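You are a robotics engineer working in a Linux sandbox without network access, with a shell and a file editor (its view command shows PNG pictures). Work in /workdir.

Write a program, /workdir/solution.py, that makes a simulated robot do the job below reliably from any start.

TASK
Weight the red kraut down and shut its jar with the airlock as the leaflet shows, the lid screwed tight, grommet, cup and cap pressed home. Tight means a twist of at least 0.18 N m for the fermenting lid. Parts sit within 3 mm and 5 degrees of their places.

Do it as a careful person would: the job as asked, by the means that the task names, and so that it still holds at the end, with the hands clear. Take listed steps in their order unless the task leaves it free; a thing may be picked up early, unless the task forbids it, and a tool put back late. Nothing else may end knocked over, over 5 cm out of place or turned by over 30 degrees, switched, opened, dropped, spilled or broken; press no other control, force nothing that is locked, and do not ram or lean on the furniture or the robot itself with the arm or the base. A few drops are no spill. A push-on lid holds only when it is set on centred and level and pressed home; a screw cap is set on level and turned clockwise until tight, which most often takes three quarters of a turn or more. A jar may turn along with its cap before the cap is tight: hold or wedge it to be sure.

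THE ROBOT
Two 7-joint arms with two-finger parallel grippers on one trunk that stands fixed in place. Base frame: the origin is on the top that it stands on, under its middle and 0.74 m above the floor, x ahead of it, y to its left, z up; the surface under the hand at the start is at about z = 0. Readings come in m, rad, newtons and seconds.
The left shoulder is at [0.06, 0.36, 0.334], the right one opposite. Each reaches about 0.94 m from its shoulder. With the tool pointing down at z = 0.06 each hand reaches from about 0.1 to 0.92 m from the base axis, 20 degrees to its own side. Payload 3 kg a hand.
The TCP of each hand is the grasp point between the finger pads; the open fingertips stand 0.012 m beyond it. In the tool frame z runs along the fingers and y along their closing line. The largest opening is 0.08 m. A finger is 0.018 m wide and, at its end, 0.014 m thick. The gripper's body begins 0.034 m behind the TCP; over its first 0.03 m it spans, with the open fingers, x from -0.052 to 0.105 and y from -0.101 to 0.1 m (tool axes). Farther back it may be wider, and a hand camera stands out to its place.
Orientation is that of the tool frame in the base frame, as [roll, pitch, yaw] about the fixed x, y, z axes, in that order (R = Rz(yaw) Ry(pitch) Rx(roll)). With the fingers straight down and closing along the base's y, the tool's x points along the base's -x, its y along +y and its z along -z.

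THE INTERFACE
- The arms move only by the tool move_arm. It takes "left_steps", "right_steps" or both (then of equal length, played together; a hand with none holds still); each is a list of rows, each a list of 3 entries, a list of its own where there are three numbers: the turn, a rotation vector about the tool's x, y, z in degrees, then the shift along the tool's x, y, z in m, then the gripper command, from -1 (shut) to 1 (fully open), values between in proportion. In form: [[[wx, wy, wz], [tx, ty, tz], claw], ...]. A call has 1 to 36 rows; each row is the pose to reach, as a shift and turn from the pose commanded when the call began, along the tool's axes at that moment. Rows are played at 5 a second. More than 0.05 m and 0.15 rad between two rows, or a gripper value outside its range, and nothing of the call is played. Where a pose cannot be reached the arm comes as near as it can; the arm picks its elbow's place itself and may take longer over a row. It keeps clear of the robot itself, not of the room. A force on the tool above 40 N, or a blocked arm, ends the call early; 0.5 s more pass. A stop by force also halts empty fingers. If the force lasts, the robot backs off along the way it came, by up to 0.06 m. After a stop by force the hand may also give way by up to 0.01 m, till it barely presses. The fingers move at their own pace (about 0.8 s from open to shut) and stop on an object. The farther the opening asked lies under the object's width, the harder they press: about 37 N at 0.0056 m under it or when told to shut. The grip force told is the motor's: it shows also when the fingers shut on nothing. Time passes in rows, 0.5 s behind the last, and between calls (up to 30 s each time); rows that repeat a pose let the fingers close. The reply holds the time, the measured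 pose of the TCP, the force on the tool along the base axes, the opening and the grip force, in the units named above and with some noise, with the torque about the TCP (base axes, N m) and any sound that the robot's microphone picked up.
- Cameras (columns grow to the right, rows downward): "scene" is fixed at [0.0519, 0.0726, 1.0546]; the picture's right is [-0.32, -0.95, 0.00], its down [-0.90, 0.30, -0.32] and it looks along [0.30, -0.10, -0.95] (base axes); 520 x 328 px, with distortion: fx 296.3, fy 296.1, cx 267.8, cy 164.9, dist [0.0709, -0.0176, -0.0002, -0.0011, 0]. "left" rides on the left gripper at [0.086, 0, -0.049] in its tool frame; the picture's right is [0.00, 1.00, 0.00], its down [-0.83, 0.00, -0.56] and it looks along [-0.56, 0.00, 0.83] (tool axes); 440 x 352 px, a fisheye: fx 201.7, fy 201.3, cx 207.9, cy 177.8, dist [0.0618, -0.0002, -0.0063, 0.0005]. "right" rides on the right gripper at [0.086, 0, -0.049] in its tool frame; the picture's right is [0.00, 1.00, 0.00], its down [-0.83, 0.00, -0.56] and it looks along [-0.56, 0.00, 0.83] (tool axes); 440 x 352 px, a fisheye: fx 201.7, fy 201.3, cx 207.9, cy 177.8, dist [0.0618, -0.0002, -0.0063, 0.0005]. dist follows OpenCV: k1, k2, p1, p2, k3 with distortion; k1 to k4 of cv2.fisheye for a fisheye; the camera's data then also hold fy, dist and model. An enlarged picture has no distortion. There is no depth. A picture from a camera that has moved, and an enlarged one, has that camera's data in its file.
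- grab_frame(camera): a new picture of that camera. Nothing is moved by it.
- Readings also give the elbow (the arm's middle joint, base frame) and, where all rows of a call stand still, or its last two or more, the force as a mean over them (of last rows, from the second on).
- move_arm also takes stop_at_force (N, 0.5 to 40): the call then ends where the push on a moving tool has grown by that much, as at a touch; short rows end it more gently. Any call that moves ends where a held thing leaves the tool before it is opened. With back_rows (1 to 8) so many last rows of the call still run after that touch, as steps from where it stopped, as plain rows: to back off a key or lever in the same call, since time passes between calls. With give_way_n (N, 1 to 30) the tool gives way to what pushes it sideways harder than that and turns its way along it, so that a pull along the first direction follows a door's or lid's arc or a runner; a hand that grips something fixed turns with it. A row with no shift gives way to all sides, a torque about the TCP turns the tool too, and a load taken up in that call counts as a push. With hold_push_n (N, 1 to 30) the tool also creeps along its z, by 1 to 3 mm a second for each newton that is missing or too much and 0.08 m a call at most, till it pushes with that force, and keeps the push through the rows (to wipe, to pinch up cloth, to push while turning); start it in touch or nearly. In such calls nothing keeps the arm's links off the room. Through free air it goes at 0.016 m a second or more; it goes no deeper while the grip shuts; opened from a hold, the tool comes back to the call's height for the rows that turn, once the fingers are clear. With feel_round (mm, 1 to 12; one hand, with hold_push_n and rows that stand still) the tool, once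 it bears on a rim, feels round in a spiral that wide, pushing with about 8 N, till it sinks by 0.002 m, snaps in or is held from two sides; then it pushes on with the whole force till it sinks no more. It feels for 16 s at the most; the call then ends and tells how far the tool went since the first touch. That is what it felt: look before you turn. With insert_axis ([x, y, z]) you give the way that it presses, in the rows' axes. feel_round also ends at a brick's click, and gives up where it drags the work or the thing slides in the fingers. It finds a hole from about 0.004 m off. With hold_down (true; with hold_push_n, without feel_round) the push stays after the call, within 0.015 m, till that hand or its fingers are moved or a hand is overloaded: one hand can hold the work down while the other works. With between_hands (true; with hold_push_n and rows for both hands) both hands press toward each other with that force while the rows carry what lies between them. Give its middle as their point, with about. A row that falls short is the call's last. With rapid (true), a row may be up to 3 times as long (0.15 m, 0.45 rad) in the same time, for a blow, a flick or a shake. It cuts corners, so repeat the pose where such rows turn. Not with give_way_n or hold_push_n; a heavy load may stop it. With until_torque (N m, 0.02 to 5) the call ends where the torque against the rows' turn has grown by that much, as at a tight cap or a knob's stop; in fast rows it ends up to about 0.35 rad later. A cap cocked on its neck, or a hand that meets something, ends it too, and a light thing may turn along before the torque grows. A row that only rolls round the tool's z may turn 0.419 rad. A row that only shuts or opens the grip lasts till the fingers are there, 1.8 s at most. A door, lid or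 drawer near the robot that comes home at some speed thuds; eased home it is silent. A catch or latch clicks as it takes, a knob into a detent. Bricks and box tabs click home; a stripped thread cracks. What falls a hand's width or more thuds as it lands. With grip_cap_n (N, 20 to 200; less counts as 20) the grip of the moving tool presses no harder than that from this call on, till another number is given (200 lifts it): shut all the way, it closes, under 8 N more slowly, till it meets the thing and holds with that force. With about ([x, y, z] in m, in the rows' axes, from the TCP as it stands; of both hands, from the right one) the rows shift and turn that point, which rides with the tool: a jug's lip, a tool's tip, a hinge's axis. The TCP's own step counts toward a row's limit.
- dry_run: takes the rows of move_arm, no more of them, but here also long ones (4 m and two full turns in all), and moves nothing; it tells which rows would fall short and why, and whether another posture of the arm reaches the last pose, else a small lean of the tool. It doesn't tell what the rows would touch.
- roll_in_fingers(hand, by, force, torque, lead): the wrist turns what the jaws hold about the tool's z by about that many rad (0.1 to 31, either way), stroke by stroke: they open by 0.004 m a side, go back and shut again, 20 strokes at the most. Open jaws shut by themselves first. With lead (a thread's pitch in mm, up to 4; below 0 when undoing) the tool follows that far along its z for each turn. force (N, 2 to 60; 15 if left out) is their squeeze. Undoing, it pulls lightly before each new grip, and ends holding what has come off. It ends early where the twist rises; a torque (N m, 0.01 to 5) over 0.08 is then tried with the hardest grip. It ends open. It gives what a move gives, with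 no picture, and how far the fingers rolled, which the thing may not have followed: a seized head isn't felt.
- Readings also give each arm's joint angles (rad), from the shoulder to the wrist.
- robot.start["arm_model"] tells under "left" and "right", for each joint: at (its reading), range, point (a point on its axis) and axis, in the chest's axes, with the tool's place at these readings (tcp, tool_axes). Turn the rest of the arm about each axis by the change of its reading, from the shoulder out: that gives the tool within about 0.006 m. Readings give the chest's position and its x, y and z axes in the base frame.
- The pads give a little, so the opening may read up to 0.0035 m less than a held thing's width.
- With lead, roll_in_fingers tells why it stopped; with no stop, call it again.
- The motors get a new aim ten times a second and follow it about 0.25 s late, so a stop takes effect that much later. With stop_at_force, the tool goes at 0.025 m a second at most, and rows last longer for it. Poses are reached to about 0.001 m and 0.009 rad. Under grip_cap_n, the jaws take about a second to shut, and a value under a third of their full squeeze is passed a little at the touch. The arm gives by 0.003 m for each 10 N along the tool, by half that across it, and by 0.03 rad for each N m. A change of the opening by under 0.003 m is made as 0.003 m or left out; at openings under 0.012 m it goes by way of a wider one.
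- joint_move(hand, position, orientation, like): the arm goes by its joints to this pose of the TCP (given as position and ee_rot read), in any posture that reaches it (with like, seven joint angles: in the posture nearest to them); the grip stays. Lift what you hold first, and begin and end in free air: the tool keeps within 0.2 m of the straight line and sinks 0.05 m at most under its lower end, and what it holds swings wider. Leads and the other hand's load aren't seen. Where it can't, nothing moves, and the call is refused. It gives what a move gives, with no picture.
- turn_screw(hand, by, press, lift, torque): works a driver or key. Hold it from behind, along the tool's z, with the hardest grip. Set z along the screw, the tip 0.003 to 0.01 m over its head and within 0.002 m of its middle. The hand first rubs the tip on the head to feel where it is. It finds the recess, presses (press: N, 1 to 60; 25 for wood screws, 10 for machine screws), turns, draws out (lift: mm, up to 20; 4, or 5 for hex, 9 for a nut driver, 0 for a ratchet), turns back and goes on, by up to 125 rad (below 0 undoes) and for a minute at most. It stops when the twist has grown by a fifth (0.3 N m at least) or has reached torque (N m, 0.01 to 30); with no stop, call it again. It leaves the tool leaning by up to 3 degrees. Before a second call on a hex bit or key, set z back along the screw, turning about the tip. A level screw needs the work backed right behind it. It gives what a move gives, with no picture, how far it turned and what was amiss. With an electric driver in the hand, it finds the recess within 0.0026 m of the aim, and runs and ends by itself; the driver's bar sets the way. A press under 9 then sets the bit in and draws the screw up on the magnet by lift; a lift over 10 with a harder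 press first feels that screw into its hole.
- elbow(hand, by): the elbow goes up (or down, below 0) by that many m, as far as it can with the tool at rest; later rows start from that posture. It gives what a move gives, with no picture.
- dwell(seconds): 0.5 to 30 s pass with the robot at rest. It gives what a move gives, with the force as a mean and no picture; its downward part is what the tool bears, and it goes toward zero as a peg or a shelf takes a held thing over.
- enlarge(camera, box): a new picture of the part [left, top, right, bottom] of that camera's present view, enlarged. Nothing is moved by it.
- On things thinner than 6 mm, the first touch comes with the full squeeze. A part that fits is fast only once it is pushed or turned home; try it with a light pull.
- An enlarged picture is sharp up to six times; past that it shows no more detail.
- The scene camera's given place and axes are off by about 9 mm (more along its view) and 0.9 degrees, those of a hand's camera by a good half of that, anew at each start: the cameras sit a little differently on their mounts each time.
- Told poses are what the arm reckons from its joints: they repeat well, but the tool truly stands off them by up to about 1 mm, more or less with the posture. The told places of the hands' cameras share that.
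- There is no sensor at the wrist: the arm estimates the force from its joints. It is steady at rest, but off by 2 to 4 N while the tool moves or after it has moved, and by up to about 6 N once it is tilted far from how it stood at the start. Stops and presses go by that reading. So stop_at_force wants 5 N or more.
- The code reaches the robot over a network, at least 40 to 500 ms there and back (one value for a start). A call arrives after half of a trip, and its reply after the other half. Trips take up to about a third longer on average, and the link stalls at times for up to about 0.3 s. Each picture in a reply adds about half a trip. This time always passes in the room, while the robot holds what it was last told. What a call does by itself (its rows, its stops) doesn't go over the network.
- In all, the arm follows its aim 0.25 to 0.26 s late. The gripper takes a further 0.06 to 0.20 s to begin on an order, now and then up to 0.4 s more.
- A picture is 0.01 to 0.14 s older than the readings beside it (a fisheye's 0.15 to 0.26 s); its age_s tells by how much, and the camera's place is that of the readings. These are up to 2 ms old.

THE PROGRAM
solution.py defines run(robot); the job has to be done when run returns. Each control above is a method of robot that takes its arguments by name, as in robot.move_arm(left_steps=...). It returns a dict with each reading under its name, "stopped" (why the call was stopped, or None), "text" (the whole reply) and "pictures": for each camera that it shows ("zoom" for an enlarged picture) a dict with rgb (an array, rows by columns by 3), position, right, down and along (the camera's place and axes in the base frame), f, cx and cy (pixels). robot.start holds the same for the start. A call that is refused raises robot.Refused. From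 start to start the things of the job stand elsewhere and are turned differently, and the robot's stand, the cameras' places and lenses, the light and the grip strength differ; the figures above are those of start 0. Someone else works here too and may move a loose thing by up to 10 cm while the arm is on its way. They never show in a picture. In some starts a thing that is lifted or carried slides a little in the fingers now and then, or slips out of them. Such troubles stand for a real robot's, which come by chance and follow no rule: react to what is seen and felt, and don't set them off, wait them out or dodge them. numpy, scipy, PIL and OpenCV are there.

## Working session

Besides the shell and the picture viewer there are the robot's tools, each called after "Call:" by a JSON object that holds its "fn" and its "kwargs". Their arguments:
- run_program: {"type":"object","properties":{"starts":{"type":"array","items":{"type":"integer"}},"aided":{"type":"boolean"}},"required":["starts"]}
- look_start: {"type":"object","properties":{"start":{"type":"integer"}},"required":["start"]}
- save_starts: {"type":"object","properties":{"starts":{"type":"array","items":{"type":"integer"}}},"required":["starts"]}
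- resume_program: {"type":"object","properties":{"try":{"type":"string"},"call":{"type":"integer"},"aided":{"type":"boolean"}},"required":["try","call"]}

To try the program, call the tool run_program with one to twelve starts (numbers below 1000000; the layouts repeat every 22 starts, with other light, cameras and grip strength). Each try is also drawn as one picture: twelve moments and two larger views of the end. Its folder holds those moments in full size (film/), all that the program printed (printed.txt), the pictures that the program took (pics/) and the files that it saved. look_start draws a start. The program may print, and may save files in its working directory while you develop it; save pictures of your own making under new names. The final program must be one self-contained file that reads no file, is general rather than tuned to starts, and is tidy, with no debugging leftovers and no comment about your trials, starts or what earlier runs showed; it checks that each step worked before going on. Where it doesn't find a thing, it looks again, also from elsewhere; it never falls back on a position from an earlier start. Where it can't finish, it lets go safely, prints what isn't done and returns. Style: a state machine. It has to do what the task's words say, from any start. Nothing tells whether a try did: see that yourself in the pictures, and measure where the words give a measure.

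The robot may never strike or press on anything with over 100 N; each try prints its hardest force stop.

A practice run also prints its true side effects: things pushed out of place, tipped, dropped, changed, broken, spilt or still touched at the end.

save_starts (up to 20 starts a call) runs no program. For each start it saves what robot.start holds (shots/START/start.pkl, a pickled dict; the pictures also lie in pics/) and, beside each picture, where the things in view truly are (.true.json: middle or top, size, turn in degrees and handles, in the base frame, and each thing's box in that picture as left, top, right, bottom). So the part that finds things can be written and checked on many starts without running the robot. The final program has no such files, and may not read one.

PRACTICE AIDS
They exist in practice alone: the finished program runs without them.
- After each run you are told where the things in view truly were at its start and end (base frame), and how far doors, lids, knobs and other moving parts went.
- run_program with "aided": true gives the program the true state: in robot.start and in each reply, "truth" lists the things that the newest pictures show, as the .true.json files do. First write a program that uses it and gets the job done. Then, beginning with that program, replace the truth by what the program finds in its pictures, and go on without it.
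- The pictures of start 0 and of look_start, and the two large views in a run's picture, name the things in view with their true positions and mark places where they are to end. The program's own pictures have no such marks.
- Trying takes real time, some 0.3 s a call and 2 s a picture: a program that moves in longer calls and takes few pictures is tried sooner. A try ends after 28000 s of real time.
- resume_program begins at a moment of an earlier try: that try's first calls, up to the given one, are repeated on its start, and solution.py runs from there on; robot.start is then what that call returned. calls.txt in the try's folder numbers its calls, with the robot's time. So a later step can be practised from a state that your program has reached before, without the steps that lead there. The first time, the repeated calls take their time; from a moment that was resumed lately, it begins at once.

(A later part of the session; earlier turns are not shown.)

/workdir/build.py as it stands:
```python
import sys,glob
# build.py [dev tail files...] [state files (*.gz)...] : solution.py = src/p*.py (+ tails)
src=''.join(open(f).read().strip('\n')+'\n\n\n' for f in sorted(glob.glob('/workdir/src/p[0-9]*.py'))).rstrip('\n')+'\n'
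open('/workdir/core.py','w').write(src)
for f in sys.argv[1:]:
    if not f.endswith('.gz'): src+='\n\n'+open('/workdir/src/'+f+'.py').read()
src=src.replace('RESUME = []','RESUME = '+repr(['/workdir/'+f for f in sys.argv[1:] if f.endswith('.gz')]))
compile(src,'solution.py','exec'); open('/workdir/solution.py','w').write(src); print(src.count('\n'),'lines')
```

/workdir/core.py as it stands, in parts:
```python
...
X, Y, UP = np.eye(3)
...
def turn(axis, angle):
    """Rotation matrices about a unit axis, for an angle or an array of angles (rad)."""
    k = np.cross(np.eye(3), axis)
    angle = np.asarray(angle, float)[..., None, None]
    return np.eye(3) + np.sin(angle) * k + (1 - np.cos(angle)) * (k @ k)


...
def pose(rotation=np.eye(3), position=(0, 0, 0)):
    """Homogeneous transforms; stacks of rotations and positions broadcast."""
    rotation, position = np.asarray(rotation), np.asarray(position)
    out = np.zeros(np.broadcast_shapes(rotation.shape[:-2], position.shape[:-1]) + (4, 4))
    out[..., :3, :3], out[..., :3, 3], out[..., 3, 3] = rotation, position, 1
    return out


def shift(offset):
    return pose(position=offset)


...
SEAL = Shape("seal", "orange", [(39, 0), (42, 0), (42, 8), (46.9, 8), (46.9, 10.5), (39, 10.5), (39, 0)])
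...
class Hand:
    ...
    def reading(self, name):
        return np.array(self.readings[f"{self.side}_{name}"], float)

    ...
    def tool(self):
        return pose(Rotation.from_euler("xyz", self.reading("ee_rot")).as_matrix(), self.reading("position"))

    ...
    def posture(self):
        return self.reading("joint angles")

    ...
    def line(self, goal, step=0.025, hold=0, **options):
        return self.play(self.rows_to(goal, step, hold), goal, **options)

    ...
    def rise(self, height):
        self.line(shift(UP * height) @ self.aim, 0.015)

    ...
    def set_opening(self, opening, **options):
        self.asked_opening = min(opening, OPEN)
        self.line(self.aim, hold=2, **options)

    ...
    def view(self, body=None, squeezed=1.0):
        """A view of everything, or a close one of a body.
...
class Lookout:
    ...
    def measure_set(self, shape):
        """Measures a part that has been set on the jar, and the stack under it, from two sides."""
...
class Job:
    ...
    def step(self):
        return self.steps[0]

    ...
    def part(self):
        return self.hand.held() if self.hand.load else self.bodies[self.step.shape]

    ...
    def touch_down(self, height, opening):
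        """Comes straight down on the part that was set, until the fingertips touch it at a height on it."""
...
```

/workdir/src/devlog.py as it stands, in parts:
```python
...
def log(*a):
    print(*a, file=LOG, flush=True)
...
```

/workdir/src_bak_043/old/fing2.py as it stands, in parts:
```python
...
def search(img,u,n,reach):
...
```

```bash
cd /workdir && python3 - <<'E'
import glob,re
for f in sorted(glob.glob('runs/*/log.txt')):
    st=''; nseal=0
    for l in open(f):
        if l.startswith('=='): st=' '.join(l.split()[1:3])
        m=re.search(r'passed its limit at (\d+)',l)
        if m and int(m[1])>45: print(f[5:-8],st,m[1],re.sub(r' +',' ',l[:130]).strip())
E
grep -c "== press seal" runs/*/log.txt | awk -F: '{s+=$2} END{print s}'
```

```text
014_start1 set_on packing 60 #229 t358 r move 5r [0. 0. 0.] [0. 0. 0.] c0 hold_push_n=10 feel_round=3 insert_axis=[-0.017, 0.001, 1.0] -> [273.8 -47.1 104.5]
018_start2 prepare packing 99 #6 t9 l join position=[0.28, 0.48, 0.58] -> [297.1 428.8 532.4] F[ 0.2 -0.4 0. ] Tz-0.16 w79.9 g0 dq 0.20 q[ 0.1 -0.6 -0.1 2.1
018_start2 note packing 99 == note packing disc cpu0 the left arm was stopped: stopped (left hand): the force on the tool passed its limit at 99 N (the readi
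018_start4 prepare packing 82 #6 t8 l join position=[0.28, 0.48, 0.58] -> [297.3 429.7 532.7] F[-0.8 1.5 -1.6] Tz0.34 w80.0 g0 dq 0.20 q[ 0.1 -0.6 -0.1 2.1
018_start4 note packing 82 == note packing disc cpu0 the left arm was stopped: stopped (left hand): the force on the tool passed its limit at 82 N (the readi
026_start0 screw lid 46 #281 t375 l move 35r [ 0. 0. 87.] [0. 0. 1.] c0 until_torque=0.27 -> [203.4 -33. 146.5] F[-5.9 5.4 3.6] Tz-0.08 w46.4 g36 st
026_start0 set_aside lid 53 #642 t797 l join position=[0.28, -0.24, 0.106] -> [ 272.2 -231.3 156. ] F[ -2.5 2.6 -11. ] Tz-0.21 w48.0 g37 dq 0.12 q[ 0.7
026_start0 set_aside lid 68 #644 t801 l join position=[0.28, -0.24, 0.106] -> [ 279.2 -243.5 156.3] F[ -2. 2.8 -14. ] Tz-0.08 w48.0 g36 dq 0.39 q[ 0.8
026_start0 set_aside lid 52 #647 t808 l join position=[0.28, -0.22, 0.106] -> [ 284. -233.5 155.4] F[ -2.3 1.8 -12.3] Tz-0.06 w48.0 g37 dq 0.60 q[ 0.7
026_start11 screw lid 46 #426 t615 l move 35r [ 0. 0. 87.] [0. 0. 1.] c0 until_torque=0.27 -> [282.9 16. 144.5] F[-2.2 0.2 2. ] Tz-0.04 w47.4 g41 st
026_start14 check lid 63 #358 t509 l join position=[0.237, -0.12, 0.128] -> [ 261.2 -107.8 147.2] F[ 0.3 -0.6 -0.6] Tz0.12 w79.8 g0 dq 0.33 q[ 2.2 0.5
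026_start14 note lid 63 == note lid cpu47 the left arm was stopped: stopped (left hand): the force on the tool passed its limit at 63 N (the readings are
026_start2 screw lid 46 #671 t970 l move 9r [ 0. 0. 12.] [0. 0. 0.1] c0 until_torque=0.27 -> [204.2 -13.8 140.6] F[-3.3 0.4 2.1] Tz-0.21 w46.2 g34
026_start3 check lid 56 #426 t682 l join position=[0.407, 0.217, 0.087] -> [365.3 36.4 148.2] F[-2.5 -0.4 3.7] Tz-0.28 w79.4 g0 dq 1.21 q[ 2.3 0.7 -1
026_start3 note lid 56 == note lid cpu51 the left arm was stopped: stopped (left hand): the force on the tool passed its limit at 56 N (the readings are
026_start4 screw lid 49 #307 t391 l move 35r [ 0. 0. 87.] [0. 0. 1.] c0 until_torque=0.27 -> [269. -9.1 146.9] F[1. 3.2 1.2] Tz0.11 w48.0 g35 stoppe
026_start4 screw lid 50 #316 t406 l move 1r [0. 0. 0.] [-0. -0. -1.7] c0 -> [269.9 -10.6 146.2] F[-3.2 8.7 8.8] Tz0.09 w48.0 g36 stopped in row 1 (l
026_start8 screw lid 49 #533 t711 l move 35r [ 0. 0. 87.] [0. 0. 1.] c0 until_torque=0.27 -> [219.4 -16.7 140.9] F[-1.8 5.6 2.3] Tz-0.01 w46.4 g35 st
026_start8 screw lid 48 #537 t718 l move 35r [ 0. 0. 87.] [0. 0. 1.] c0 until_torque=0.27 -> [223.3 -17.3 140.7] F[-3.9 4. 2.8] Tz-0.08 w46.4 g36 st
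030_start36 pick cup 78 #438 t620 r join position=[0.583, -0.435, 0.086] -> [ 574.7 -436.8 93.3] F[ 0.8 -1.1 -0.7] Tz0.15 w79.6 g0 dq 0.17 q[-0.3 0.4
030_start36 note cup 78 == note cup cpu81 the right arm was stopped: stopped (right hand): the force on the tool passed its limit at 78 N (the readings ar
030_start36 pick cup 90 #451 t644 r join position=[0.583, -0.431, 0.089] -> [ 575.7 -434.8 95.5] F[ 0.2 -0.9 0.1] Tz0.10 w79.6 g0 dq 0.16 q[-0.3 0.4
030_start36 note cup 90 == note cup cpu86 the right arm was stopped: stopped (right hand): the force on the tool passed its limit at 90 N (the readings ar
043_start44 press seal 288 #200 t245 r move 7r [0. 0. 0.] [-0.9 -0.7 0. ] c80 hold_push_n=2 -> [205.4 -20.4 149. ] F[ 0.4 -0.4 -0.5] Tz0.03 w80.1 g0 stopp
043_start50 press seal 464 #192 t291 r move 7r [0. 0. 0.] [-0. 0.3 0. ] c80 hold_push_n=18 -> [206.9 -56.5 143.4] F[ 1.5 -1.4 -0.5] Tz-0.16 w80.0 g0 hea
045_start50  306 #195 t299 r move 7r [0. 0. 0.] [-0.4 -1.3 0. ] c80 hold_push_n=2 -> [206.4 -59.8 142. ] F[-0.3 0. -1.1] Tz0.04 w80.0 g0 stopp
47
```

```bash
cd /workdir && for r in 043_start49 043_start56 043_start58 043_start51 030_start28; do echo $r; awk '/== press seal/{f=1} /== check seal/{f=0} f' runs/$r/log.txt | grep -E "join|hold_push" | sed -e 's/position=\[[^]]*\] //' -e 's/\[ *-*0\. *-*0\. *-*0\. *\] //g' -e 's/  */ /g' | cut -c1-170; done; for r in runs/043_*; do echo $r; grep -E "^== press|heard" $r/log.txt | sed -e 's/.*hold_push_n=\([0-9.]*\).*heard: \(.*\)/\1:\2/' -e 's/.*dwell.*heard: /rest:/' -e 's/ cpu.*//' | cut -c1-60 | tr '\n' '|'; echo; done
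```

```text
043_start49
 #195 t287 r join -> [219.2 24.6 192.7] F[2.4 0.4 2. ] Tz0.11 w80.0 g0 dq 0.01 q[ 0.5 -0.2 0.7 2.7 0.2 0.7 -0.3] 
 #203 t297 r move 7r [0.8 0.1 0. ] c80 hold_push_n=10 -> [219.4 24.6 140.8] F[0.9 1.2 9.8] Tz0.11 w79.9 g0 
 #204 t299 r move 7r [ 0.7 0.1 -0. ] c80 hold_push_n=18 -> [219.4 24.4 137.1] F[-0.3 -2.8 18.5] Tz0.08 w79.9 g0 
 #205 t301 r move 7r [ 0.5 0.2 -0. ] c80 hold_push_n=26 -> [219.4 24.4 137.1] F[-1.8 -2.5 24.9] Tz0.03 w79.9 g0 
 #206 t304 r move 7r [-1.6 -0.1 0. ] c80 hold_push_n=13.0 -> [219.4 24.5 137.1] F[-2. -4.4 14.1] Tz0.05 w79.9 g0 
 #207 t306 r move 7r [-1.3 -0.1 0. ] c80 hold_push_n=2 -> [219. 25.5 138.5] F[0.8 0.2 1.8] Tz-0.11 w80.0 g0 
043_start56
 #185 t299 r join -> [275.6 48.6 191.2] F[-1.5 -1.3 -0.6] Tz0.04 w79.9 g0 dq 0.17 q[ 0.5 -0. 0.6 2.5 0. 0.7 -1.6] 
 #193 t310 r move 7r [0. 0.8 0. ] c80 hold_push_n=10 -> [274.8 49.4 142.3] F[-1.1 -0.4 9.3] Tz-0.03 w79.9 g0 
 #194 t312 r move 7r [-0. 1.1 0. ] c80 hold_push_n=18 -> [274.8 49. 136.7] F[-2.4 0.1 17.5] Tz-0.02 w79.7 g0 
 #195 t314 r move 7r [-0.2 0.7 0. ] c80 hold_push_n=26 -> [274.8 49. 136.7] F[-0.7 -1.1 27.6] Tz0.00 w79.7 g0 
 #196 t317 r move 7r [-0.3 -1.4 0. ] c80 hold_push_n=13.0 -> [274.8 49. 136.8] F[ 0.3 -1.9 12.9] Tz0.03 w79.7 g0 
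 #197 t319 r move 7r [-0.3 -1.2 0. ] c80 hold_push_n=2 -> [274.5 48.9 136.8] F[ 2.2 -1.5 2.9] Tz0.03 w79.9 g0 
043_start58
 #178 t240 r join -> [ 256.4 -108.6 193.1] F[0.1 1.1 0.9] Tz0.05 w79.9 g0 dq 0.07 q[-0. -0.8 1.1 2.9 0.9 1. -2.1] 
 #186 t249 r move 7r [0.1 0.8 0. ] c80 hold_push_n=10 -> [ 256.6 -108.5 141.2] F[-1.1 0.8 9. ] Tz0.15 w79.9 g0 
 #187 t251 r move 7r [0.2 0.8 0. ] c80 hold_push_n=18 -> [ 256.7 -108.8 137.4] F[-0.4 1.5 14.7] Tz0.09 w79.9 g0 
 #188 t253 r move 7r [-0. 0.7 -0. ] c80 hold_push_n=26 -> [ 256.9 -108.7 136.7] F[ 1.1 -1.4 26.3] Tz0.15 w79.9 g0 
 #189 t255 r move 7r [-0.4 -1.2 -0. ] c80 hold_push_n=13.0 -> [ 256.8 -108.7 136.8] F[ 2.2 -1.4 13.6] Tz0.17 w79.9 g0 
 #190 t257 r move 7r [-0.3 -1.1 -0. ] c80 hold_push_n=2 -> [ 255.9 -108. 136.9] F[ 0.6 -0.3 0.8] Tz0.10 w79.9 g0 
043_start51
 #207 t268 r join -> [311.5 11.6 192.9] F[-0.2 -1. 1.1] Tz0.08 w79.8 g0 dq 0.06 q[ 0.4 -0.1 0.6 2.6 0.1 0.7 -0.1] head pan, tilt: [-0.028, 1.155]
 #215 t276 r move 7r [0.8 0.1 0. ] c80 hold_push_n=10 -> [311. 12.1 140.6] F[-0.1 -0.5 9.1] Tz-0.05 w79.8 g0 head pan, tilt: [-0.028, 1.155]
 #216 t278 r move 7r [ 1. 0. -0.] c80 hold_push_n=18 -> [311.2 11.8 136.8] F[-3.5 -1.4 18.4] Tz-0.08 w79.8 g0 head pan, tilt: [-0.028, 1.155]
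 #217 t280 r move 7r [ 0.9 0.4 -0. ] c80 hold_push_n=26 -> [311.2 11.8 136.8] F[-2.1 -4.4 26.3] Tz-0.05 w79.8 g0 head pan, tilt: [-0.028, 1.155]
 #218 t282 r move 7r [-1.2 0.2 0. ] c80 hold_push_n=13.0 -> [311.2 11.9 136.8] F[ 0.5 -2.7 13.1] Tz-0.05 w79.8 g0 head pan, tilt: [-0.028, 1.155]
 #219 t284 r move 7r [-0.9 0.2 0. ] c80 hold_push_n=2 -> [309.8 12. 137. ] F[-1.9 -2.3 1.8] Tz-0.09 w79.8 g0 head pan, tilt: [-0.028, 1.155]
030_start28
 #185 t252 r join -> [201.2 -67.4 192.1] F[-1.1 2.9 1.3] Tz0.12 w79.9 g0 dq 0.00 q[ 0.4 -0.6 0.9 2.9 0.7 0.8 -1.7] 
 #193 t261 r move 9r c80 hold_push_n=8 -> [200.5 -67.3 139.8] F[0.5 1.7 5.7] Tz0.14 w79.9 g0 
 #194 t264 r move 9r c80 hold_push_n=14 -> [200.7 -67. 136.8] F[-3.1 0.5 13.6] Tz0.11 w79.9 g0 
 #195 t266 r move 9r c80 hold_push_n=20 -> [200.7 -67. 136.8] F[-3. 1. 19.6] Tz0.09 w79.9 g0 
 #196 t268 r move 9r c80 hold_push_n=26 -> [200.7 -67. 136.7] F[-4.1 -1.6 26.4] Tz0.11 w79.9 g0 
runs/043_start44
== press seal|== press grommet|18:snap|== press cup|20:snap|== press cap|14:snap|
runs/043_start49
== press seal|
runs/043_start50
== press seal|18:crash, thud, thud | stopped in row 2 (right hand): the fo|
runs/043_start51
== press seal|== press grommet|12:snap|== press cup|14:snap|== press cap|12:snap|
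runs/043_start56
== press seal|== press grommet|10:snap|== press cup|16:snap|== press cap|16:snap|
runs/043_start58
== press seal|== press grommet|18:snap|== press cup|20:snap|== press cap|16:snap|
```

```bash
cd /workdir && cat > src/probe.py <<'E'
def probe(job):
    hand = job.hand
    job.touch_down(*job.step.press)
    spot, force = hand.tool[:3, 3], 2
    for f in (10, 18, 26, 13, 2) * 12:
        r = hand.line(hand.aim, hold=6, hold_push_n=f)
        if r['stopped']: break
        if f == 2:
            hand.rise(0.004); hand.line(pose(hand.aim[:3, :3], spot + UP * 0.002)); hand.line(shift(-UP * 0.012) @ hand.aim, 0.0015, stop_at_force=6)
    hand.rise(0.04)
E
python3 build.py devlog probe runs/043_start50/state_182.gz runs/043_start44/state_186.gz
```

```text
2076 lines
```

Call:
{"fn": "resume_program", "kwargs": {"try": "043_start50", "call": 181, "aided": true}}

```text
start 50: the program ran to its end; ended at 300 s after 14 calls; force stops 1, the hardest at 321 N; side effects: none; picture: runs/046_start50/film.png
truly, at the start (base frame, m): kraut jar middle [0.202, -0.067, 0.061], turned 83.0 degrees; packing disc middle [0.328, 0.098, 0.025], turned 67.0 degrees; pickling weight middle [0.199, 0.193, 0.024], turned -76.0 degrees; jar seal middle [0.399, 0.247, 0.015], turned 179.0 degrees; airlock bell middle [0.3, -0.462, 0.009], turned -179.0 degrees; fermenting lid middle [0.24, -0.3, 0.03], turned -90.0 degrees; rubber grommet middle [0.432, -0.252, 0.02], turned 28.0 degrees; airlock cup middle [0.356, -0.31, 0.028], turned -154.0 degrees; airlock cap middle [0.337, -0.258, 0.023], turned 1.0 degrees; kraut jar leaflet middle [0.587, -0.077, 0.133], turned -88.0 degrees; blue t-shirt middle [0.285, -0.666, 0.028], its own corners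 (two of the hem, then the upper outer ends) [[0.222, -0.648, 0.002], [0.251, -0.735, 0.002], [0.281, -0.762, 0.001], [0.241, -0.584, 0.001]], the middle of its top edge [0.385, -0.687, 0.002], 20% lying open; kraut jar parts board middle [0.315, -0.33, 0.015], turned -90.0 degrees; kraut jar parts board middle [0.294, 0.174, 0.005], turned -95.0 degrees
truly, at the end (base frame, m): kraut jar middle [0.213, -0.063, 0.061], turned 84.0 degrees; packing disc middle [0.211, -0.065, 0.103], turned 126.0 degrees; pickling weight middle [0.212, -0.066, 0.106], turned -121.0 degrees; jar seal middle [0.213, -0.063, 0.12], turned -81.0 degrees; airlock bell middle [0.3, -0.462, 0.009], turned -179.0 degrees; fermenting lid middle [0.24, -0.3, 0.03], turned -90.0 degrees; rubber grommet middle [0.432, -0.252, 0.02], turned 28.0 degrees; airlock cup middle [0.356, -0.31, 0.028], turned -154.0 degrees; airlock cap middle [0.337, -0.258, 0.023], turned 1.0 degrees; kraut jar parts board middle [0.294, 0.174, 0.005], turned -95.0 degrees; kraut jar parts board middle [0.315, -0.33, 0.015], turned -90.0 degrees; kraut jar leaflet middle [0.587, -0.077, 0.133], turned -88.0 degrees
calls 196 cpu 0
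```

```bash
cd /workdir && grep -c hold_push runs/046_start50/log.txt; grep hold_push runs/046_start50/log.txt | tail -8 | ./sq 200
```

```text
5
 #191 t290 r move 7r c80 hold_push_n=10 -> [201.8 -66.4 138.2] F[-0.4 -0.1 9. ] Tz0.15 w79.6 g0 
 #192 t292 r move 7r c80 hold_push_n=18 -> [201.8 -66.1 136.7] F[-1.7 -4.1 20.1] Tz0.09 w80.0 g0 
 #193 t294 r move 7r c80 hold_push_n=26 -> [201.9 -66. 136.7] F[-2.3 -5.5 23.7] Tz0.08 w80.0 g0 
 #194 t296 r move 7r c80 hold_push_n=13 -> [201.9 -66. 136.7] F[-0.6 -1.4 13.3] Tz0.10 w80.0 g0 
 #195 t298 r move 7r c80 hold_push_n=2 -> [206.1 -60.6 141.5] F[-0.3 -0.8 -0.7] Tz0.00 w76.0 g0 stopped in row 7 (right hand): the force on the tool passed its limit at 321 N 
```

```bash
cd /workdir && cat > src/probe.py <<'E'
def tr(hand):
    hand.view()
    log('   TRUTH', ' '.join(f"{n[-7:]}:{np.array(t['centre']) * 1e3}t{t.get('tilt')}" for n, t in TRUTH.items() if any(k in n for k in ('kraut jar', 'seal', 'weight', 'disc')) and 'centre' in t and 'board' not in n and 'leaflet' not in n))
def probe(job):
    hand = job.hand
    job.touch_down(*job.step.press)
    spot, force = hand.tool[:3, 3], 2
    for f in (10, 18, 26, 13, 13, 13, 13, 13, 13, 13, 13, 10, 8, 6, 5, 4, 3, 2, 2, 2, 2, 10, 2, 10, 2):
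        r = hand.line(hand.aim, hold=6, hold_push_n=f)
        if r['stopped']: break
    tr(hand)
    hand.rise(0.04); tr(hand)
E
python3 build.py devlog probe runs/043_start50/state_182.gz runs/043_start44/state_186.gz
```

```text
2078 lines
```

Call:
{"fn": "resume_program", "kwargs": {"try": "043_start50", "call": 181, "aided": true}}

```text
start 50: the program ran to its end; ended at 345 s after 36 calls; force stops 0; side effects: none; picture: runs/047_start50/film.png
truly, at the start (base frame, m): kraut jar middle [0.202, -0.067, 0.061], turned 83.0 degrees; packing disc middle [0.328, 0.098, 0.025], turned 67.0 degrees; pickling weight middle [0.199, 0.193, 0.024], turned -76.0 degrees; jar seal middle [0.399, 0.247, 0.015], turned 179.0 degrees; airlock bell middle [0.3, -0.462, 0.009], turned -179.0 degrees; fermenting lid middle [0.24, -0.3, 0.03], turned -90.0 degrees; rubber grommet middle [0.432, -0.252, 0.02], turned 28.0 degrees; airlock cup middle [0.356, -0.31, 0.028], turned -154.0 degrees; airlock cap middle [0.337, -0.258, 0.023], turned 1.0 degrees; kraut jar leaflet middle [0.587, -0.077, 0.133], turned -88.0 degrees; blue t-shirt middle [0.285, -0.666, 0.028], its own corners (two of the hem, then the upper outer ends) [[0.222, -0.648, 0.002], [0.251, -0.735, 0.002], [0.281, -0.762, 0.001], [0.241, -0.584, 0.001]], the middle of its top edge [0.385, -0.687, 0.002], 20% lying open; kraut jar parts board middle [0.315, -0.33, 0.015], turned -90.0 degrees; kraut jar parts board middle [0.294, 0.174, 0.005], turned -95.0 degrees
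truly, at the end (base frame, m): kraut jar middle [0.201, -0.066, 0.061], turned 83.0 degrees; packing disc middle [0.2, -0.066, 0.103], turned 120.0 degrees; pickling weight middle [0.199, -0.066, 0.106], turned -135.0 degrees; jar seal middle [0.2, -0.067, 0.119], turned -81.0 degrees; airlock bell middle [0.3, -0.462, 0.009], turned -179.0 degrees; fermenting lid middle [0.24, -0.3, 0.03], turned -90.0 degrees; rubber grommet middle [0.432, -0.252, 0.02], turned 28.0 degrees; airlock cup middle [0.356, -0.31, 0.028], turned -154.0 degrees; airlock cap middle [0.337, -0.258, 0.023], turned 1.0 degrees; kraut jar parts board middle [0.294, 0.174, 0.005], turned -95.0 degrees; kraut jar parts board middle [0.315, -0.33, 0.015], turned -90.0 degrees; kraut jar leaflet middle [0.587, -0.077, 0.133], turned -88.0 degrees
calls 218 cpu 0
```

```bash
cd /workdir && grep -E "hold_push|TRUTH" runs/047_start50/log.txt | ./sq 200
```

```text
 #191 t290 r move 7r c80 hold_push_n=10 -> [201.8 -66.4 138.2] F[-0.4 -0.1 9. ] Tz0.15 w79.6 g0 
 #192 t292 r move 7r c80 hold_push_n=18 -> [201.8 -66.1 136.7] F[-1.7 -4.1 20.1] Tz0.09 w80.0 g0 
 #193 t294 r move 7r c80 hold_push_n=26 -> [201.9 -66. 136.7] F[-2.3 -5.5 23.7] Tz0.08 w80.0 g0 
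 #194 t296 r move 7r c80 hold_push_n=13 -> [201.9 -66. 136.7] F[-0.6 -1.4 13.3] Tz0.10 w80.0 g0 
 #195 t298 r move 7r c80 hold_push_n=13 -> [201.9 -66. 136.7] F[-0.3 -1.6 13.1] Tz0.09 w80.0 g0 
 #196 t301 r move 7r c80 hold_push_n=13 -> [201.9 -66. 136.7] F[-0.5 -1.7 13.1] Tz0.08 w80.0 g0 
 #197 t303 r move 7r c80 hold_push_n=13 -> [201.9 -66. 136.7] F[-0.4 -1.7 13.3] Tz0.07 w80.0 g0 
 #198 t305 r move 7r c80 hold_push_n=13 -> [201.9 -66. 136.7] F[-0.3 -1.4 13.3] Tz0.08 w80.0 g0 
 #199 t307 r move 7r c80 hold_push_n=13 -> [202. -66. 136.7] F[-0.3 -1.5 13.2] Tz0.08 w80.0 g0 
 #200 t310 r move 7r c80 hold_push_n=13 -> [202. -66. 136.7] F[-0.2 -1.3 13.1] Tz0.08 w80.0 g0 
 #201 t312 r move 7r c80 hold_push_n=13 -> [202. -66. 136.7] F[-0.3 -1.5 13.1] Tz0.08 w80.0 g0 
 #202 t314 r move 7r c80 hold_push_n=10 -> [202. -66. 136.7] F[ 0. -0.4 9.9] Tz0.09 w80.0 g0 
 #203 t316 r move 7r c80 hold_push_n=8 -> [201.9 -66.1 136.7] F[ 0.4 -0.7 9.5] Tz0.06 w79.6 g0 
 #204 t318 r move 7r c80 hold_push_n=6 -> [201.9 -66.1 136.8] F[1.1 0.4 6.3] Tz0.08 w79.6 g0 
 #205 t321 r move 7r c80 hold_push_n=5 -> [201.8 -66.4 136.8] F[0.9 1.1 6.4] Tz0.03 w80.0 g0 
 #206 t323 r move 7r c80 hold_push_n=4 -> [201.8 -66.5 136.8] F[ 1. -1.5 4.1] Tz0.04 w80.0 g0 
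 #207 t325 r move 7r c80 hold_push_n=3 -> [201.7 -66.6 136.8] F[ 1.1 -1.7 3.9] Tz0.05 w80.0 g0 
 #208 t327 r move 7r c80 hold_push_n=2 -> [201.7 -66.6 136.8] F[ 1.5 -0.7 0.5] Tz0.05 w80.0 g0 
 #209 t330 r move 7r c80 hold_push_n=2 -> [201.8 -66.5 136.8] F[ 1.2 -1.8 3.7] Tz0.06 w80.0 g0 
 #210 t332 r move 7r c80 hold_push_n=2 -> [201.6 -66.6 136.8] F[1.7 0.2 3.1] Tz0.01 w80.0 g0 
 #211 t334 r move 7r c80 hold_push_n=2 -> [201.6 -66.8 136.7] F[0. 0.7 1.3] Tz-0.02 w80.0 g0 
 #212 t336 r move 7r c80 hold_push_n=10 -> [201.6 -66.7 136.6] F[-1.6 -1.8 8.3] Tz-0.04 w80.0 g0 
 #213 t338 r move 7r c80 hold_push_n=2 -> [201.6 -66.7 136.7] F[0.1 0.9 1.3] Tz-0.03 w80.0 g0 
 #214 t341 r move 7r c80 hold_push_n=10 -> [201.6 -66.7 136.6] F[-1.4 -1.6 8.2] Tz-0.03 w80.0 g0 
 #215 t343 r move 7r c80 hold_push_n=2 -> [201.6 -66.6 136.7] F[0.2 0.7 1.4] Tz-0.01 w80.0 g0 
 TRUTH aut jar:[201. -66. 61.]t0 ng disc:[200. -66. 103.]t0 weight:[199. -66. 106.]t0 ar seal:[200. -67. 119.]t0
 TRUTH aut jar:[201. -66. 61.]t0 ng disc:[200. -66. 103.]t0 weight:[199. -66. 106.]t0 ar seal:[200. -67. 119.]t0
```

```bash
cd /workdir && cat > src/probe.py <<'E'
def probe(job):
    hand = job.hand; rng = np.random.default_rng(1); events = 0
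    for trial in range(10):
        try:
            job.touch_down(*job.step.press)
        except Setback as e:
            log('RES setback', e); break
        spot = hand.tool; n = 0
        for f in (18, 2) + (13, 2) * 5:
            r = hand.line(hand.aim, hold=6, hold_push_n=f); n += 1
            if r['stopped']: break
        log('RES', trial, n, f, r['stopped'], hand.posture.round(2).tolist(), hand.reading('ee_rot').round(3).tolist())
        hand.rise(0.04)
        if 'crash' in ' '.join(r['text'].split()): break
        job.rig.setbacks = 1 + trial % 3
        if r['stopped']: job.lookout.measure_set(SEAL)
E
python3 build.py devlog probe runs/043_start50/state_182.gz runs/043_start44/state_186.gz
```

```text
2082 lines
```

Call:
{"fn": "resume_program", "kwargs": {"try": "043_start50", "call": 181, "aided": true}}

```text
start 50: the program ran to its end; ended at 319 s after 25 calls; force stops 0; side effects: none; picture: runs/048_start50/film.png
truly, at the start (base frame, m): kraut jar middle [0.202, -0.067, 0.061], turned 83.0 degrees; packing disc middle [0.328, 0.098, 0.025], turned 67.0 degrees; pickling weight middle [0.199, 0.193, 0.024], turned -76.0 degrees; jar seal middle [0.399, 0.247, 0.015], turned 179.0 degrees; airlock bell middle [0.3, -0.462, 0.009], turned -179.0 degrees; fermenting lid middle [0.24, -0.3, 0.03], turned -90.0 degrees; rubber grommet middle [0.432, -0.252, 0.02], turned 28.0 degrees; airlock cup middle [0.356, -0.31, 0.028], turned -154.0 degrees; airlock cap middle [0.337, -0.258, 0.023], turned 1.0 degrees; kraut jar leaflet middle [0.587, -0.077, 0.133], turned -88.0 degrees; blue t-shirt middle [0.285, -0.666, 0.028], its own corners (two of the hem, then the upper outer ends) [[0.222, -0.648, 0.002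], [0.251, -0.735, 0.002], [0.281, -0.762, 0.001], [0.241, -0.584, 0.001]], the middle of its top edge [0.385, -0.687, 0.002], 20% lying open; kraut jar parts board middle [0.315, -0.33, 0.015], turned -90.0 degrees; kraut jar parts board middle [0.294, 0.174, 0.005], turned -95.0 degrees
truly, at the end (base frame, m): kraut jar middle [0.202, -0.067, 0.061], turned 82.0 degrees; packing disc middle [0.202, -0.067, 0.103], turned 119.0 degrees; pickling weight middle [0.201, -0.067, 0.106], turned -134.0 degrees; jar seal middle [0.203, -0.068, 0.119], turned -81.0 degrees; airlock bell middle [0.3, -0.462, 0.009], turned -179.0 degrees; fermenting lid middle [0.24, -0.3, 0.03], turned -90.0 degrees; rubber grommet middle [0.432, -0.252, 0.02], turned 28.0 degrees; airlock cup middle [0.356, -0.31, 0.028], turned -154.0 degrees; airlock cap middle [0.337, -0.258, 0.023], turned 1.0 degrees; kraut jar parts board middle [0.294, 0.174, 0.005], turned -95.0 degrees; kraut jar parts board middle [0.315, -0.33, 0.015], turned -90.0 degrees; kraut jar leaflet middle [0.587, -0.077, 0.133], turned -88.0 degrees
calls 207 cpu 1
```

```bash
cd /workdir; d=$(ls -d runs/*_start50 | tail -1); echo $d; grep -E "RES|limit" $d/log.txt | ./sq 220
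```

```text
runs/048_start50
RES 0 12 2 None [0.26, -0.38, 1.03, 2.92, 0.69, 0.53, -1.44] [3.141, -0.002, -1.045]
RES setback it is no longer where it was
```

```bash
cd /workdir && cat > src/probe.py <<'E'
TILT, OPENING, TRIALS = 0, 0.080, 14
def probe(job):
    hand = job.hand; rng = np.random.default_rng(1)
    job.touch_down(*job.step.press)
    hand.line(hand.aim, hold=6, hold_push_n=18); centre = np.array([*job.part.foot[:2], 0.1367]); level = hand.tool[:3, :3]
    hand.rise(0.012); hand.set_opening(OPENING); total = 0
    for trial in range(TRIALS):
        rot = level @ turn(UP, np.radians(rng.uniform(-25, 25))) @ turn(Y, np.radians(TILT))
        goal = pose(rot, centre + [*rng.normal(size=2) * 0.0006, 0])
        hand.line(shift(UP * 0.007) @ goal)
        r = hand.line(shift(-UP * 0.008) @ goal, 0.0015, stop_at_force=6); n = 0
        for f in (13, 2) * 4:
            r = hand.line(hand.aim, hold=6, hold_push_n=f); n += 1
            if r['stopped']: break
        total += n
        log('RES', trial, n, total, f, r['stopped'], hand.tool[:3, 3] * 1e3, hand.posture.round(2).tolist(), hand.reading('ee_rot').round(3).tolist())
        hand.rise(0.012)
        if r['stopped']: break
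    hand.rise(0.04)
E
python3 build.py devlog probe runs/043_start50/state_182.gz runs/043_start44/state_186.gz
```

```text
2085 lines
```

Call:
{"fn": "resume_program", "kwargs": {"try": "043_start50", "call": 181, "aided": true}}

```text
start 50: the program ran to its end; ended at 306 s after 19 calls; force stops 1, the hardest at 388 N; side effects: none; picture: runs/049_start50/film.png
truly, at the start (base frame, m): kraut jar middle [0.202, -0.067, 0.061], turned 83.0 degrees; packing disc middle [0.328, 0.098, 0.025], turned 67.0 degrees; pickling weight middle [0.199, 0.193, 0.024], turned -76.0 degrees; jar seal middle [0.399, 0.247, 0.015], turned 179.0 degrees; airlock bell middle [0.3, -0.462, 0.009], turned -179.0 degrees; fermenting lid middle [0.24, -0.3, 0.03], turned -90.0 degrees; rubber grommet middle [0.432, -0.252, 0.02], turned 28.0 degrees; airlock cup middle [0.356, -0.31, 0.028], turned -154.0 degrees; airlock cap middle [0.337, -0.258, 0.023], turned 1.0 degrees; kraut jar leaflet middle [0.587, -0.077, 0.133], turned -88.0 degrees; blue t-shirt middle [0.285, -0.666, 0.028], its own corners (two of the hem, then the upper outer ends) [[0.222, -0.648, 0.002], [0.251, -0.735, 0.002], [0.281, -0.762, 0.001], [0.241, -0.584, 0.001]], the middle of its top edge [0.385, -0.687, 0.002], 20% lying open; kraut jar parts board middle [0.315, -0.33, 0.015], turned -90.0 degrees; kraut jar parts board middle [0.294, 0.174, 0.005], turned -95.0 degrees
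truly, at the end (base frame, m): kraut jar middle [0.202, -0.067, 0.061], turned 82.0 degrees; packing disc middle [0.204, -0.066, 0.103], turned 119.0 degrees; pickling weight middle [0.205, -0.065, 0.106], turned -137.0 degrees; jar seal middle [0.202, -0.068, 0.119], turned -82.0 degrees; airlock bell middle [0.3, -0.462, 0.009], turned -179.0 degrees; fermenting lid middle [0.24, -0.3, 0.03], turned -90.0 degrees; rubber grommet middle [0.432, -0.252, 0.02], turned 28.0 degrees; airlock cup middle [0.356, -0.31, 0.028], turned -154.0 degrees; airlock cap middle [0.337, -0.258, 0.023], turned 1.0 degrees; kraut jar parts board middle [0.294, 0.174, 0.005], turned -95.0 degrees; kraut jar parts board middle [0.315, -0.33, 0.015], turned -90.0 degrees; kraut jar leaflet middle [0.587, -0.077, 0.133], turned -88.0 degrees
calls 201 cpu 0
```

```bash
cd /workdir; d=$(ls -d runs/*_start50 | tail -1); echo $d; grep -E "RES|limit" $d/log.txt | ./sq 220
```

```text
runs/049_start50
 #199 t304 r move 7r c80 hold_push_n=2 -> [201.9 -67.6 136.8] F[-0.6 -1.4 6. ] Tz0.02 w80.0 g0 stopped in row 7 (right hand): the force on the tool passed its limit at 388 N 
RES 0 4 4 2 stopped in row 7 (right hand): the force on the tool passed its limit at 388 N 
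```

```bash
cd /workdir && sed -i 's/^TILT, OPENING, TRIALS = .*/TILT, OPENING, TRIALS = 4, 0.080, 14/' src/probe.py && python3 build.py devlog probe runs/043_start50/state_182.gz runs/043_start44/state_186.gz
```

```text
2085 lines
```

Call:
{"fn": "resume_program", "kwargs": {"try": "043_start50", "call": 181, "aided": true}}

```text
start 50: the program ran to its end; ended at 329 s after 30 calls; force stops 1, the hardest at 378 N; side effects: none; picture: runs/050_start50/film.png
truly, at the start (base frame, m): kraut jar middle [0.202, -0.067, 0.061], turned 83.0 degrees; packing disc middle [0.328, 0.098, 0.025], turned 67.0 degrees; pickling weight middle [0.199, 0.193, 0.024], turned -76.0 degrees; jar seal middle [0.399, 0.247, 0.015], turned 179.0 degrees; airlock bell middle [0.3, -0.462, 0.009], turned -179.0 degrees; fermenting lid middle [0.24, -0.3, 0.03], turned -90.0 degrees; rubber grommet middle [0.432, -0.252, 0.02], turned 28.0 degrees; airlock cup middle [0.356, -0.31, 0.028], turned -154.0 degrees; airlock cap middle [0.337, -0.258, 0.023], turned 1.0 degrees; kraut jar leaflet middle [0.587, -0.077, 0.133], turned -88.0 degrees; blue t-shirt middle [0.285, -0.666, 0.028], its own corners (two of the hem, then the upper outer ends) [[0.222, -0.648, 0.002], [0.251, -0.735, 0.002], [0.281, -0.762, 0.001], [0.241, -0.584, 0.001]], the middle of its top edge [0.385, -0.687, 0.002], 20% lying open; kraut jar parts board middle [0.315, -0.33, 0.015], turned -90.0 degrees; kraut jar parts board middle [0.294, 0.174, 0.005], turned -95.0 degrees
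truly, at the end (base frame, m): kraut jar middle [0.197, -0.069, 0.061], turned 76.0 degrees; packing disc middle [0.196, -0.07, 0.103], turned 109.0 degrees; pickling weight middle [0.197, -0.069, 0.106], turned -148.0 degrees; jar seal middle [0.197, -0.07, 0.12], turned -89.0 degrees; airlock bell middle [0.3, -0.462, 0.009], turned -179.0 degrees; fermenting lid middle [0.24, -0.3, 0.03], turned -90.0 degrees; rubber grommet middle [0.432, -0.252, 0.02], turned 28.0 degrees; airlock cup middle [0.356, -0.31, 0.028], turned -154.0 degrees; airlock cap middle [0.337, -0.258, 0.023], turned 1.0 degrees; kraut jar parts board middle [0.294, 0.174, 0.005], turned -95.0 degrees; kraut jar parts board middle [0.315, -0.33, 0.015], turned -90.0 degrees; kraut jar leaflet middle [0.587, -0.077, 0.133], turned -88.0 degrees
calls 212 cpu 0
```

```bash
cd /workdir; d=$(ls -d runs/*_start50 | tail -1); echo $d; grep -E "RES|limit" $d/log.txt | ./sq 220
```

```text
runs/050_start50
RES 0 8 8 2 None [201.3 -67.2 137.1] [0.22, -0.41, 1.1, 2.9, 0.61, 0.56, -1.35] [-3.14, -0.066, -1.056]
 #210 t326 r move 7r c80 hold_push_n=2 -> [207.6 -63.6 147.4] F[-0.5 -0.4 -1. ] Tz-0.10 w80.0 g0 stopped in row 7 (right hand): the force on the tool passed its limit at 378 N 
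RES 1 4 12 2 stopped in row 7 (right hand): the force on the tool passed its limit at 378 N 
```

```bash
cd /workdir && cat > src/probe.py <<'E'
def probe(job):
    hand = job.hand; rng = np.random.default_rng(1)
    job.touch_down(*job.step.press)
    hand.line(shift(-UP * 0.016) @ hand.aim, 0.0005, stop_at_force=20); centre = np.array([*job.part.foot[:2], 0.1367]); level = hand.tool[:3, :3]
    hand.rise(0.018)
    for trial in range(60):
        rot = level @ turn(UP, np.radians(rng.uniform(-25, 25)))
        goal = pose(rot, centre + [*rng.normal(size=2) * 0.0006, 0])
        hand.line(shift(UP * 0.004) @ goal)
        step, force = ((0.005, 10), (0.0005, 20))[trial % 2]
        r = hand.line(shift(-UP * 0.012) @ goal, step, stop_at_force=force)
        log('RES', trial, step, (r['stopped'] or '')[-40:], hand.tool[:3, 3] * 1e3, hand.reading('force'))
        if 'limit' in (r['stopped'] or ''): break
        r = hand.line(shift(UP * 0.012) @ hand.aim, 0.015)
        if r['stopped']: log('RES rise', r['stopped']); break
    hand.rise(0.04)
E
python3 build.py devlog probe runs/043_start50/state_182.gz runs/043_start44/state_186.gz
```

```text
2082 lines
```

Call:
{"fn": "resume_program", "kwargs": {"try": "043_start50", "call": 181, "aided": true}}

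```text
start 50: the program ran to its end; ended at 321 s after 25 calls; force stops 1, the hardest at 58 N; side effects: none; picture: runs/051_start50/film.png
truly, at the start (base frame, m): kraut jar middle [0.202, -0.067, 0.061], turned 83.0 degrees; packing disc middle [0.328, 0.098, 0.025], turned 67.0 degrees; pickling weight middle [0.199, 0.193, 0.024], turned -76.0 degrees; jar seal middle [0.399, 0.247, 0.015], turned 179.0 degrees; airlock bell middle [0.3, -0.462, 0.009], turned -179.0 degrees; fermenting lid middle [0.24, -0.3, 0.03], turned -90.0 degrees; rubber grommet middle [0.432, -0.252, 0.02], turned 28.0 degrees; airlock cup middle [0.356, -0.31, 0.028], turned -154.0 degrees; airlock cap middle [0.337, -0.258, 0.023], turned 1.0 degrees; kraut jar leaflet middle [0.587, -0.077, 0.133], turned -88.0 degrees; blue t-shirt middle [0.285, -0.666, 0.028], its own corners (two of the hem, then the upper outer ends) [[0.222, -0.648, 0.002], [0.251, -0.735, 0.002], [0.281, -0.762, 0.001], [0.241, -0.584, 0.001]], the middle of its top edge [0.385, -0.687, 0.002], 20% lying open; kraut jar parts board middle [0.315, -0.33, 0.015], turned -90.0 degrees; kraut jar parts board middle [0.294, 0.174, 0.005], turned -95.0 degrees
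truly, at the end (base frame, m): kraut jar middle [0.202, -0.067, 0.061], turned 83.0 degrees; packing disc middle [0.202, -0.067, 0.103], turned 120.0 degrees; pickling weight middle [0.202, -0.067, 0.106], turned -135.0 degrees; jar seal middle [0.202, -0.068, 0.119], turned -81.0 degrees; airlock bell middle [0.3, -0.462, 0.009], turned -179.0 degrees; fermenting lid middle [0.24, -0.3, 0.03], turned -90.0 degrees; rubber grommet middle [0.432, -0.252, 0.02], turned 28.0 degrees; airlock cup middle [0.356, -0.31, 0.028], turned -154.0 degrees; airlock cap middle [0.337, -0.258, 0.023], turned 1.0 degrees; kraut jar parts board middle [0.294, 0.174, 0.005], turned -95.0 degrees; kraut jar parts board middle [0.315, -0.33, 0.015], turned -90.0 degrees; kraut jar leaflet middle [0.587, -0.077, 0.133], turned -88.0 degrees
calls 207 cpu 0
```

```bash
cd /workdir; d=$(ls -d runs/*_start50 | tail -1); echo $d; grep -c RES $d/log.txt; grep -E "RES|limit" $d/log.txt | tail -8 | ./sq 220; grep -m2 "stop_at" $d/log.txt | ./sq 200
```

```text
runs/051_start50
5
RES 0 0.005 row's line, as far along as the tool got [202.3 -66.5 136.8] [-0.8 -1.1 2.7]
RES 1 0.0005 row's line, as far along as the tool got [202.4 -66.8 136.8] [ 1.6 -0.1 -0.3]
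RES 2 0.005 row's line, as far along as the tool got [201.9 -65.9 137. ] [1.5 0.2 0.6]
RES 3 0.0005 row's line, as far along as the tool got [201.6 -66.2 136.9] [-0.4 -1.1 0.1]
 #206 t319 r move 4r [-0. 0. 16.] c80 stop_at_force=10 -> [202. -67.2 136.9] F[-0.5 1.8 0.8] Tz-0.05 w80.0 g0 stopped in row 3 (right hand): the force on the tool passed its limit at 58 N 
RES 4 0.005 e commanded pose is now the measured one [202. -67.2 136.9] [-0.5 1.8 0.8]
 #190 t287 r move 10r [ 0. -0. 14.] c80 stop_at_force=6 -> [201.7 -66.5 141.1] F[ 1.3 0.6 -0.6] Tz0.16 w80.0 g0 TOUCH r9
 #191 t293 r move 33r [ 0. -0. 16.] c80 stop_at_force=20 -> [201.8 -66.5 136.9] F[1.6 1.9 1.4] Tz0.02 w80.0 g0 TOUCH r23
```

```bash
cd /workdir && cat > src/probe.py <<'E'
def probe(job):
    hand = job.hand; rng = np.random.default_rng(2)
    job.touch_down(*job.step.press)
    hand.line(shift(-UP * 0.018) @ hand.aim, 0.0005, stop_at_force=26); centre = np.array([*job.part.foot[:2], 0.1367]); level = hand.tool[:3, :3]
    hand.rise(0.018)
    for trial in range(70):
        rot = level @ turn(UP, np.radians(rng.uniform(-25, 25)))
        goal = pose(rot, centre + [*rng.normal(size=2) * 0.0006, 0])
        hand.line(shift(UP * 0.003) @ goal)
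        r = hand.line(shift(-UP * 0.014) @ goal, 0.0005, stop_at_force=26)
        log('RES', trial, (r['stopped'] or '')[:60], hand.tool[:3, 3] * 1e3, hand.reading('force'))
        if 'limit' in (r['stopped'] or ''): break
        r = hand.line(shift(UP * 0.015) @ hand.aim, 0.015)
        if r['stopped']: log('RES rise', r['stopped']); break
    hand.rise(0.04)
E
python3 build.py devlog probe runs/043_start50/state_182.gz runs/043_start44/state_186.gz; python3 - <<'E'
import glob,re
for f in sorted(glob.glob('runs/0[234]*/log.txt')):
    st=''; out=[]
    for l in open(f):
        if l.startswith('=='):
            st=' '.join(l.split()[1:3])
            if st=='press seal': out.append('|')
        m=re.search(r'hold_push_n=([\d.]+) -> \[.* ([\d.]+) *\] F\[.* ([\d.]+) *\] T',l)
        if m and st=='press seal': out.append(f'{float(m[3]):.0f}:{m[2]}')
    if out: print(f[5:-8],' '.join(out)[:110])
E
```

```text
2081 lines
025_start0 | 7:138.3 13:137.
025_start1 | 8:138.3 14:136.9
025_start14 | 10:141.4 13:138.6 19:136.7
025_start17 | 8:141.7 14:141. 20:137.3
025_start5 | 8:140. 14:136.7
025_start6 | 8:141.2 12:140.7 18:137.4
025_start9 | 8:136.9 15:136.6
026_start0 | 7:137.3 14:137. 21:137. 25:137.
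026_start1 | 8:138.7 12:137.2 18:137.2 26:137.1
026_start10 | 10:140.2 13:136.5 21:136.4 26:136.4
026_start11 | 8:140.9 13:138.8 18:136.8 26:136.7
026_start12 | 10:140.2 14:139.4 20:137. 25:136.9
026_start14 | 8:140. 13:139.2 20:136.7 24:136.7
026_start17 | 6:139.7 14:138.8 19:137.3 28:137.2
026_start2 | 10:137.3 15:136.3 21:136.2 25:136.2
026_start3 | 8:140.1 13:137.5 20:136.6 25:136.4
026_start4 | 8:139.2 14:136.9 20:136.8 26:136.8
026_start7 | 8:139.6 14:138.2 20:136.1 29:136.1
026_start8 | 7:141.6 14:140.9 19:137.1 25:137.1
027_start13 | 7:141.2 14:140.7 22:136.5 28:136.5
027_start15 | 8:140.7 14:140.5 18:136.7 27:136.7
027_start16 | 9:143. 14:142.4 22:136.6 28:136.5
027_start18 | 8:139.5 11:136.6 20:136.2 26:136.2
027_start19 | 7:140.5 14:136.5 20:136.5 26:136.5
027_start22 | 9:137.9 12:137. 21:136.9 25:136.9
027_start23 | 2:136.7 13:134.2 19:134.2 28:134.2 | 9:140.4 14:140.2 22:136.6 25:136.6
027_start39 | 3:135. 13:134.2 22:134.2 28:134.2 | 8:139.1 12:136.8 18:136.7 24:136.7
030_start24 | 2:134.5 12:134.2 21:134.2 24:134.2 | 8:141. 13:140.8 19:138.2 26:136.4
030_start25 | 9:139.9 13:137.5 20:136.4 26:136.3
030_start27 | 7:137.1 15:136.9 21:136.9 26:136.9
030_start28 | 6:139.8 14:136.8 20:136.8 26:136.7
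030_start29 | 10:139.2 14:137.1 20:137.1 26:137.1
030_start31 | 8:141.2 12:139.2 21:136.8 26:136.7
030_start34 | 7:142.6 12:140.1 19:136.8 25:136.7
030_start36 | 9:140.8 15:139.5 22:136.7 25:136.7
043_start44 | 11:137.2 18:137.1 26:137.1 15:137.1
043_start49 | 10:140.8 18:137.1 25:137.1 14:137.1 2:138.5
043_start50 | 9:137.8 1:112.3 1:90.
043_start51 | 9:140.6 18:136.8 26:136.8 13:136.8 2:137.
043_start56 | 9:142.3 18:136.7 28:136.7 13:136.8 3:136.8
043_start58 | 9:141.2 15:137.4 26:136.7 14:136.8 1:136.9
```

Call:
{"fn": "resume_program", "kwargs": {"try": "043_start50", "call": 181, "aided": true}}

```text
start 50: the program ran to its end; ended at 774 s after 199 calls; force stops 1, the hardest at 40 N; side effects: none; picture: runs/052_start50/film.png
truly, at the start (base frame, m): kraut jar middle [0.202, -0.067, 0.061], turned 83.0 degrees; packing disc middle [0.328, 0.098, 0.025], turned 67.0 degrees; pickling weight middle [0.199, 0.193, 0.024], turned -76.0 degrees; jar seal middle [0.399, 0.247, 0.015], turned 179.0 degrees; airlock bell middle [0.3, -0.462, 0.009], turned -179.0 degrees; fermenting lid middle [0.24, -0.3, 0.03], turned -90.0 degrees; rubber grommet middle [0.432, -0.252, 0.02], turned 28.0 degrees; airlock cup middle [0.356, -0.31, 0.028], turned -154.0 degrees; airlock cap middle [0.337, -0.258, 0.023], turned 1.0 degrees; kraut jar leaflet middle [0.587, -0.077, 0.133], turned -88.0 degrees; blue t-shirt middle [0.285, -0.666, 0.028], its own corners (two of the hem, then the upper outer ends) [[0.222, -0.648, 0.002], [0.251, -0.735, 0.002], [0.281, -0.762, 0.001], [0.241, -0.584, 0.001]], the middle of its top edge [0.385, -0.687, 0.002], 20% lying open; kraut jar parts board middle [0.315, -0.33, 0.015], turned -90.0 degrees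; kraut jar parts board middle [0.294, 0.174, 0.005], turned -95.0 degrees
truly, at the end (base frame, m): kraut jar middle [0.203, -0.065, 0.061], turned 82.0 degrees; packing disc middle [0.203, -0.064, 0.103], turned 120.0 degrees; pickling weight middle [0.202, -0.064, 0.106], turned -135.0 degrees; jar seal middle [0.203, -0.065, 0.119], turned -81.0 degrees; airlock bell middle [0.3, -0.462, 0.009], turned -179.0 degrees; fermenting lid middle [0.24, -0.3, 0.03], turned -90.0 degrees; rubber grommet middle [0.432, -0.252, 0.02], turned 28.0 degrees; airlock cup middle [0.356, -0.31, 0.028], turned -154.0 degrees; airlock cap middle [0.337, -0.258, 0.023], turned 1.0 degrees; kraut jar parts board middle [0.294, 0.174, 0.005], turned -95.0 degrees; kraut jar parts board middle [0.315, -0.33, 0.015], turned -90.0 degrees; kraut jar leaflet middle [0.587, -0.077, 0.133], turned -88.0 degrees
calls 381 cpu 1
```

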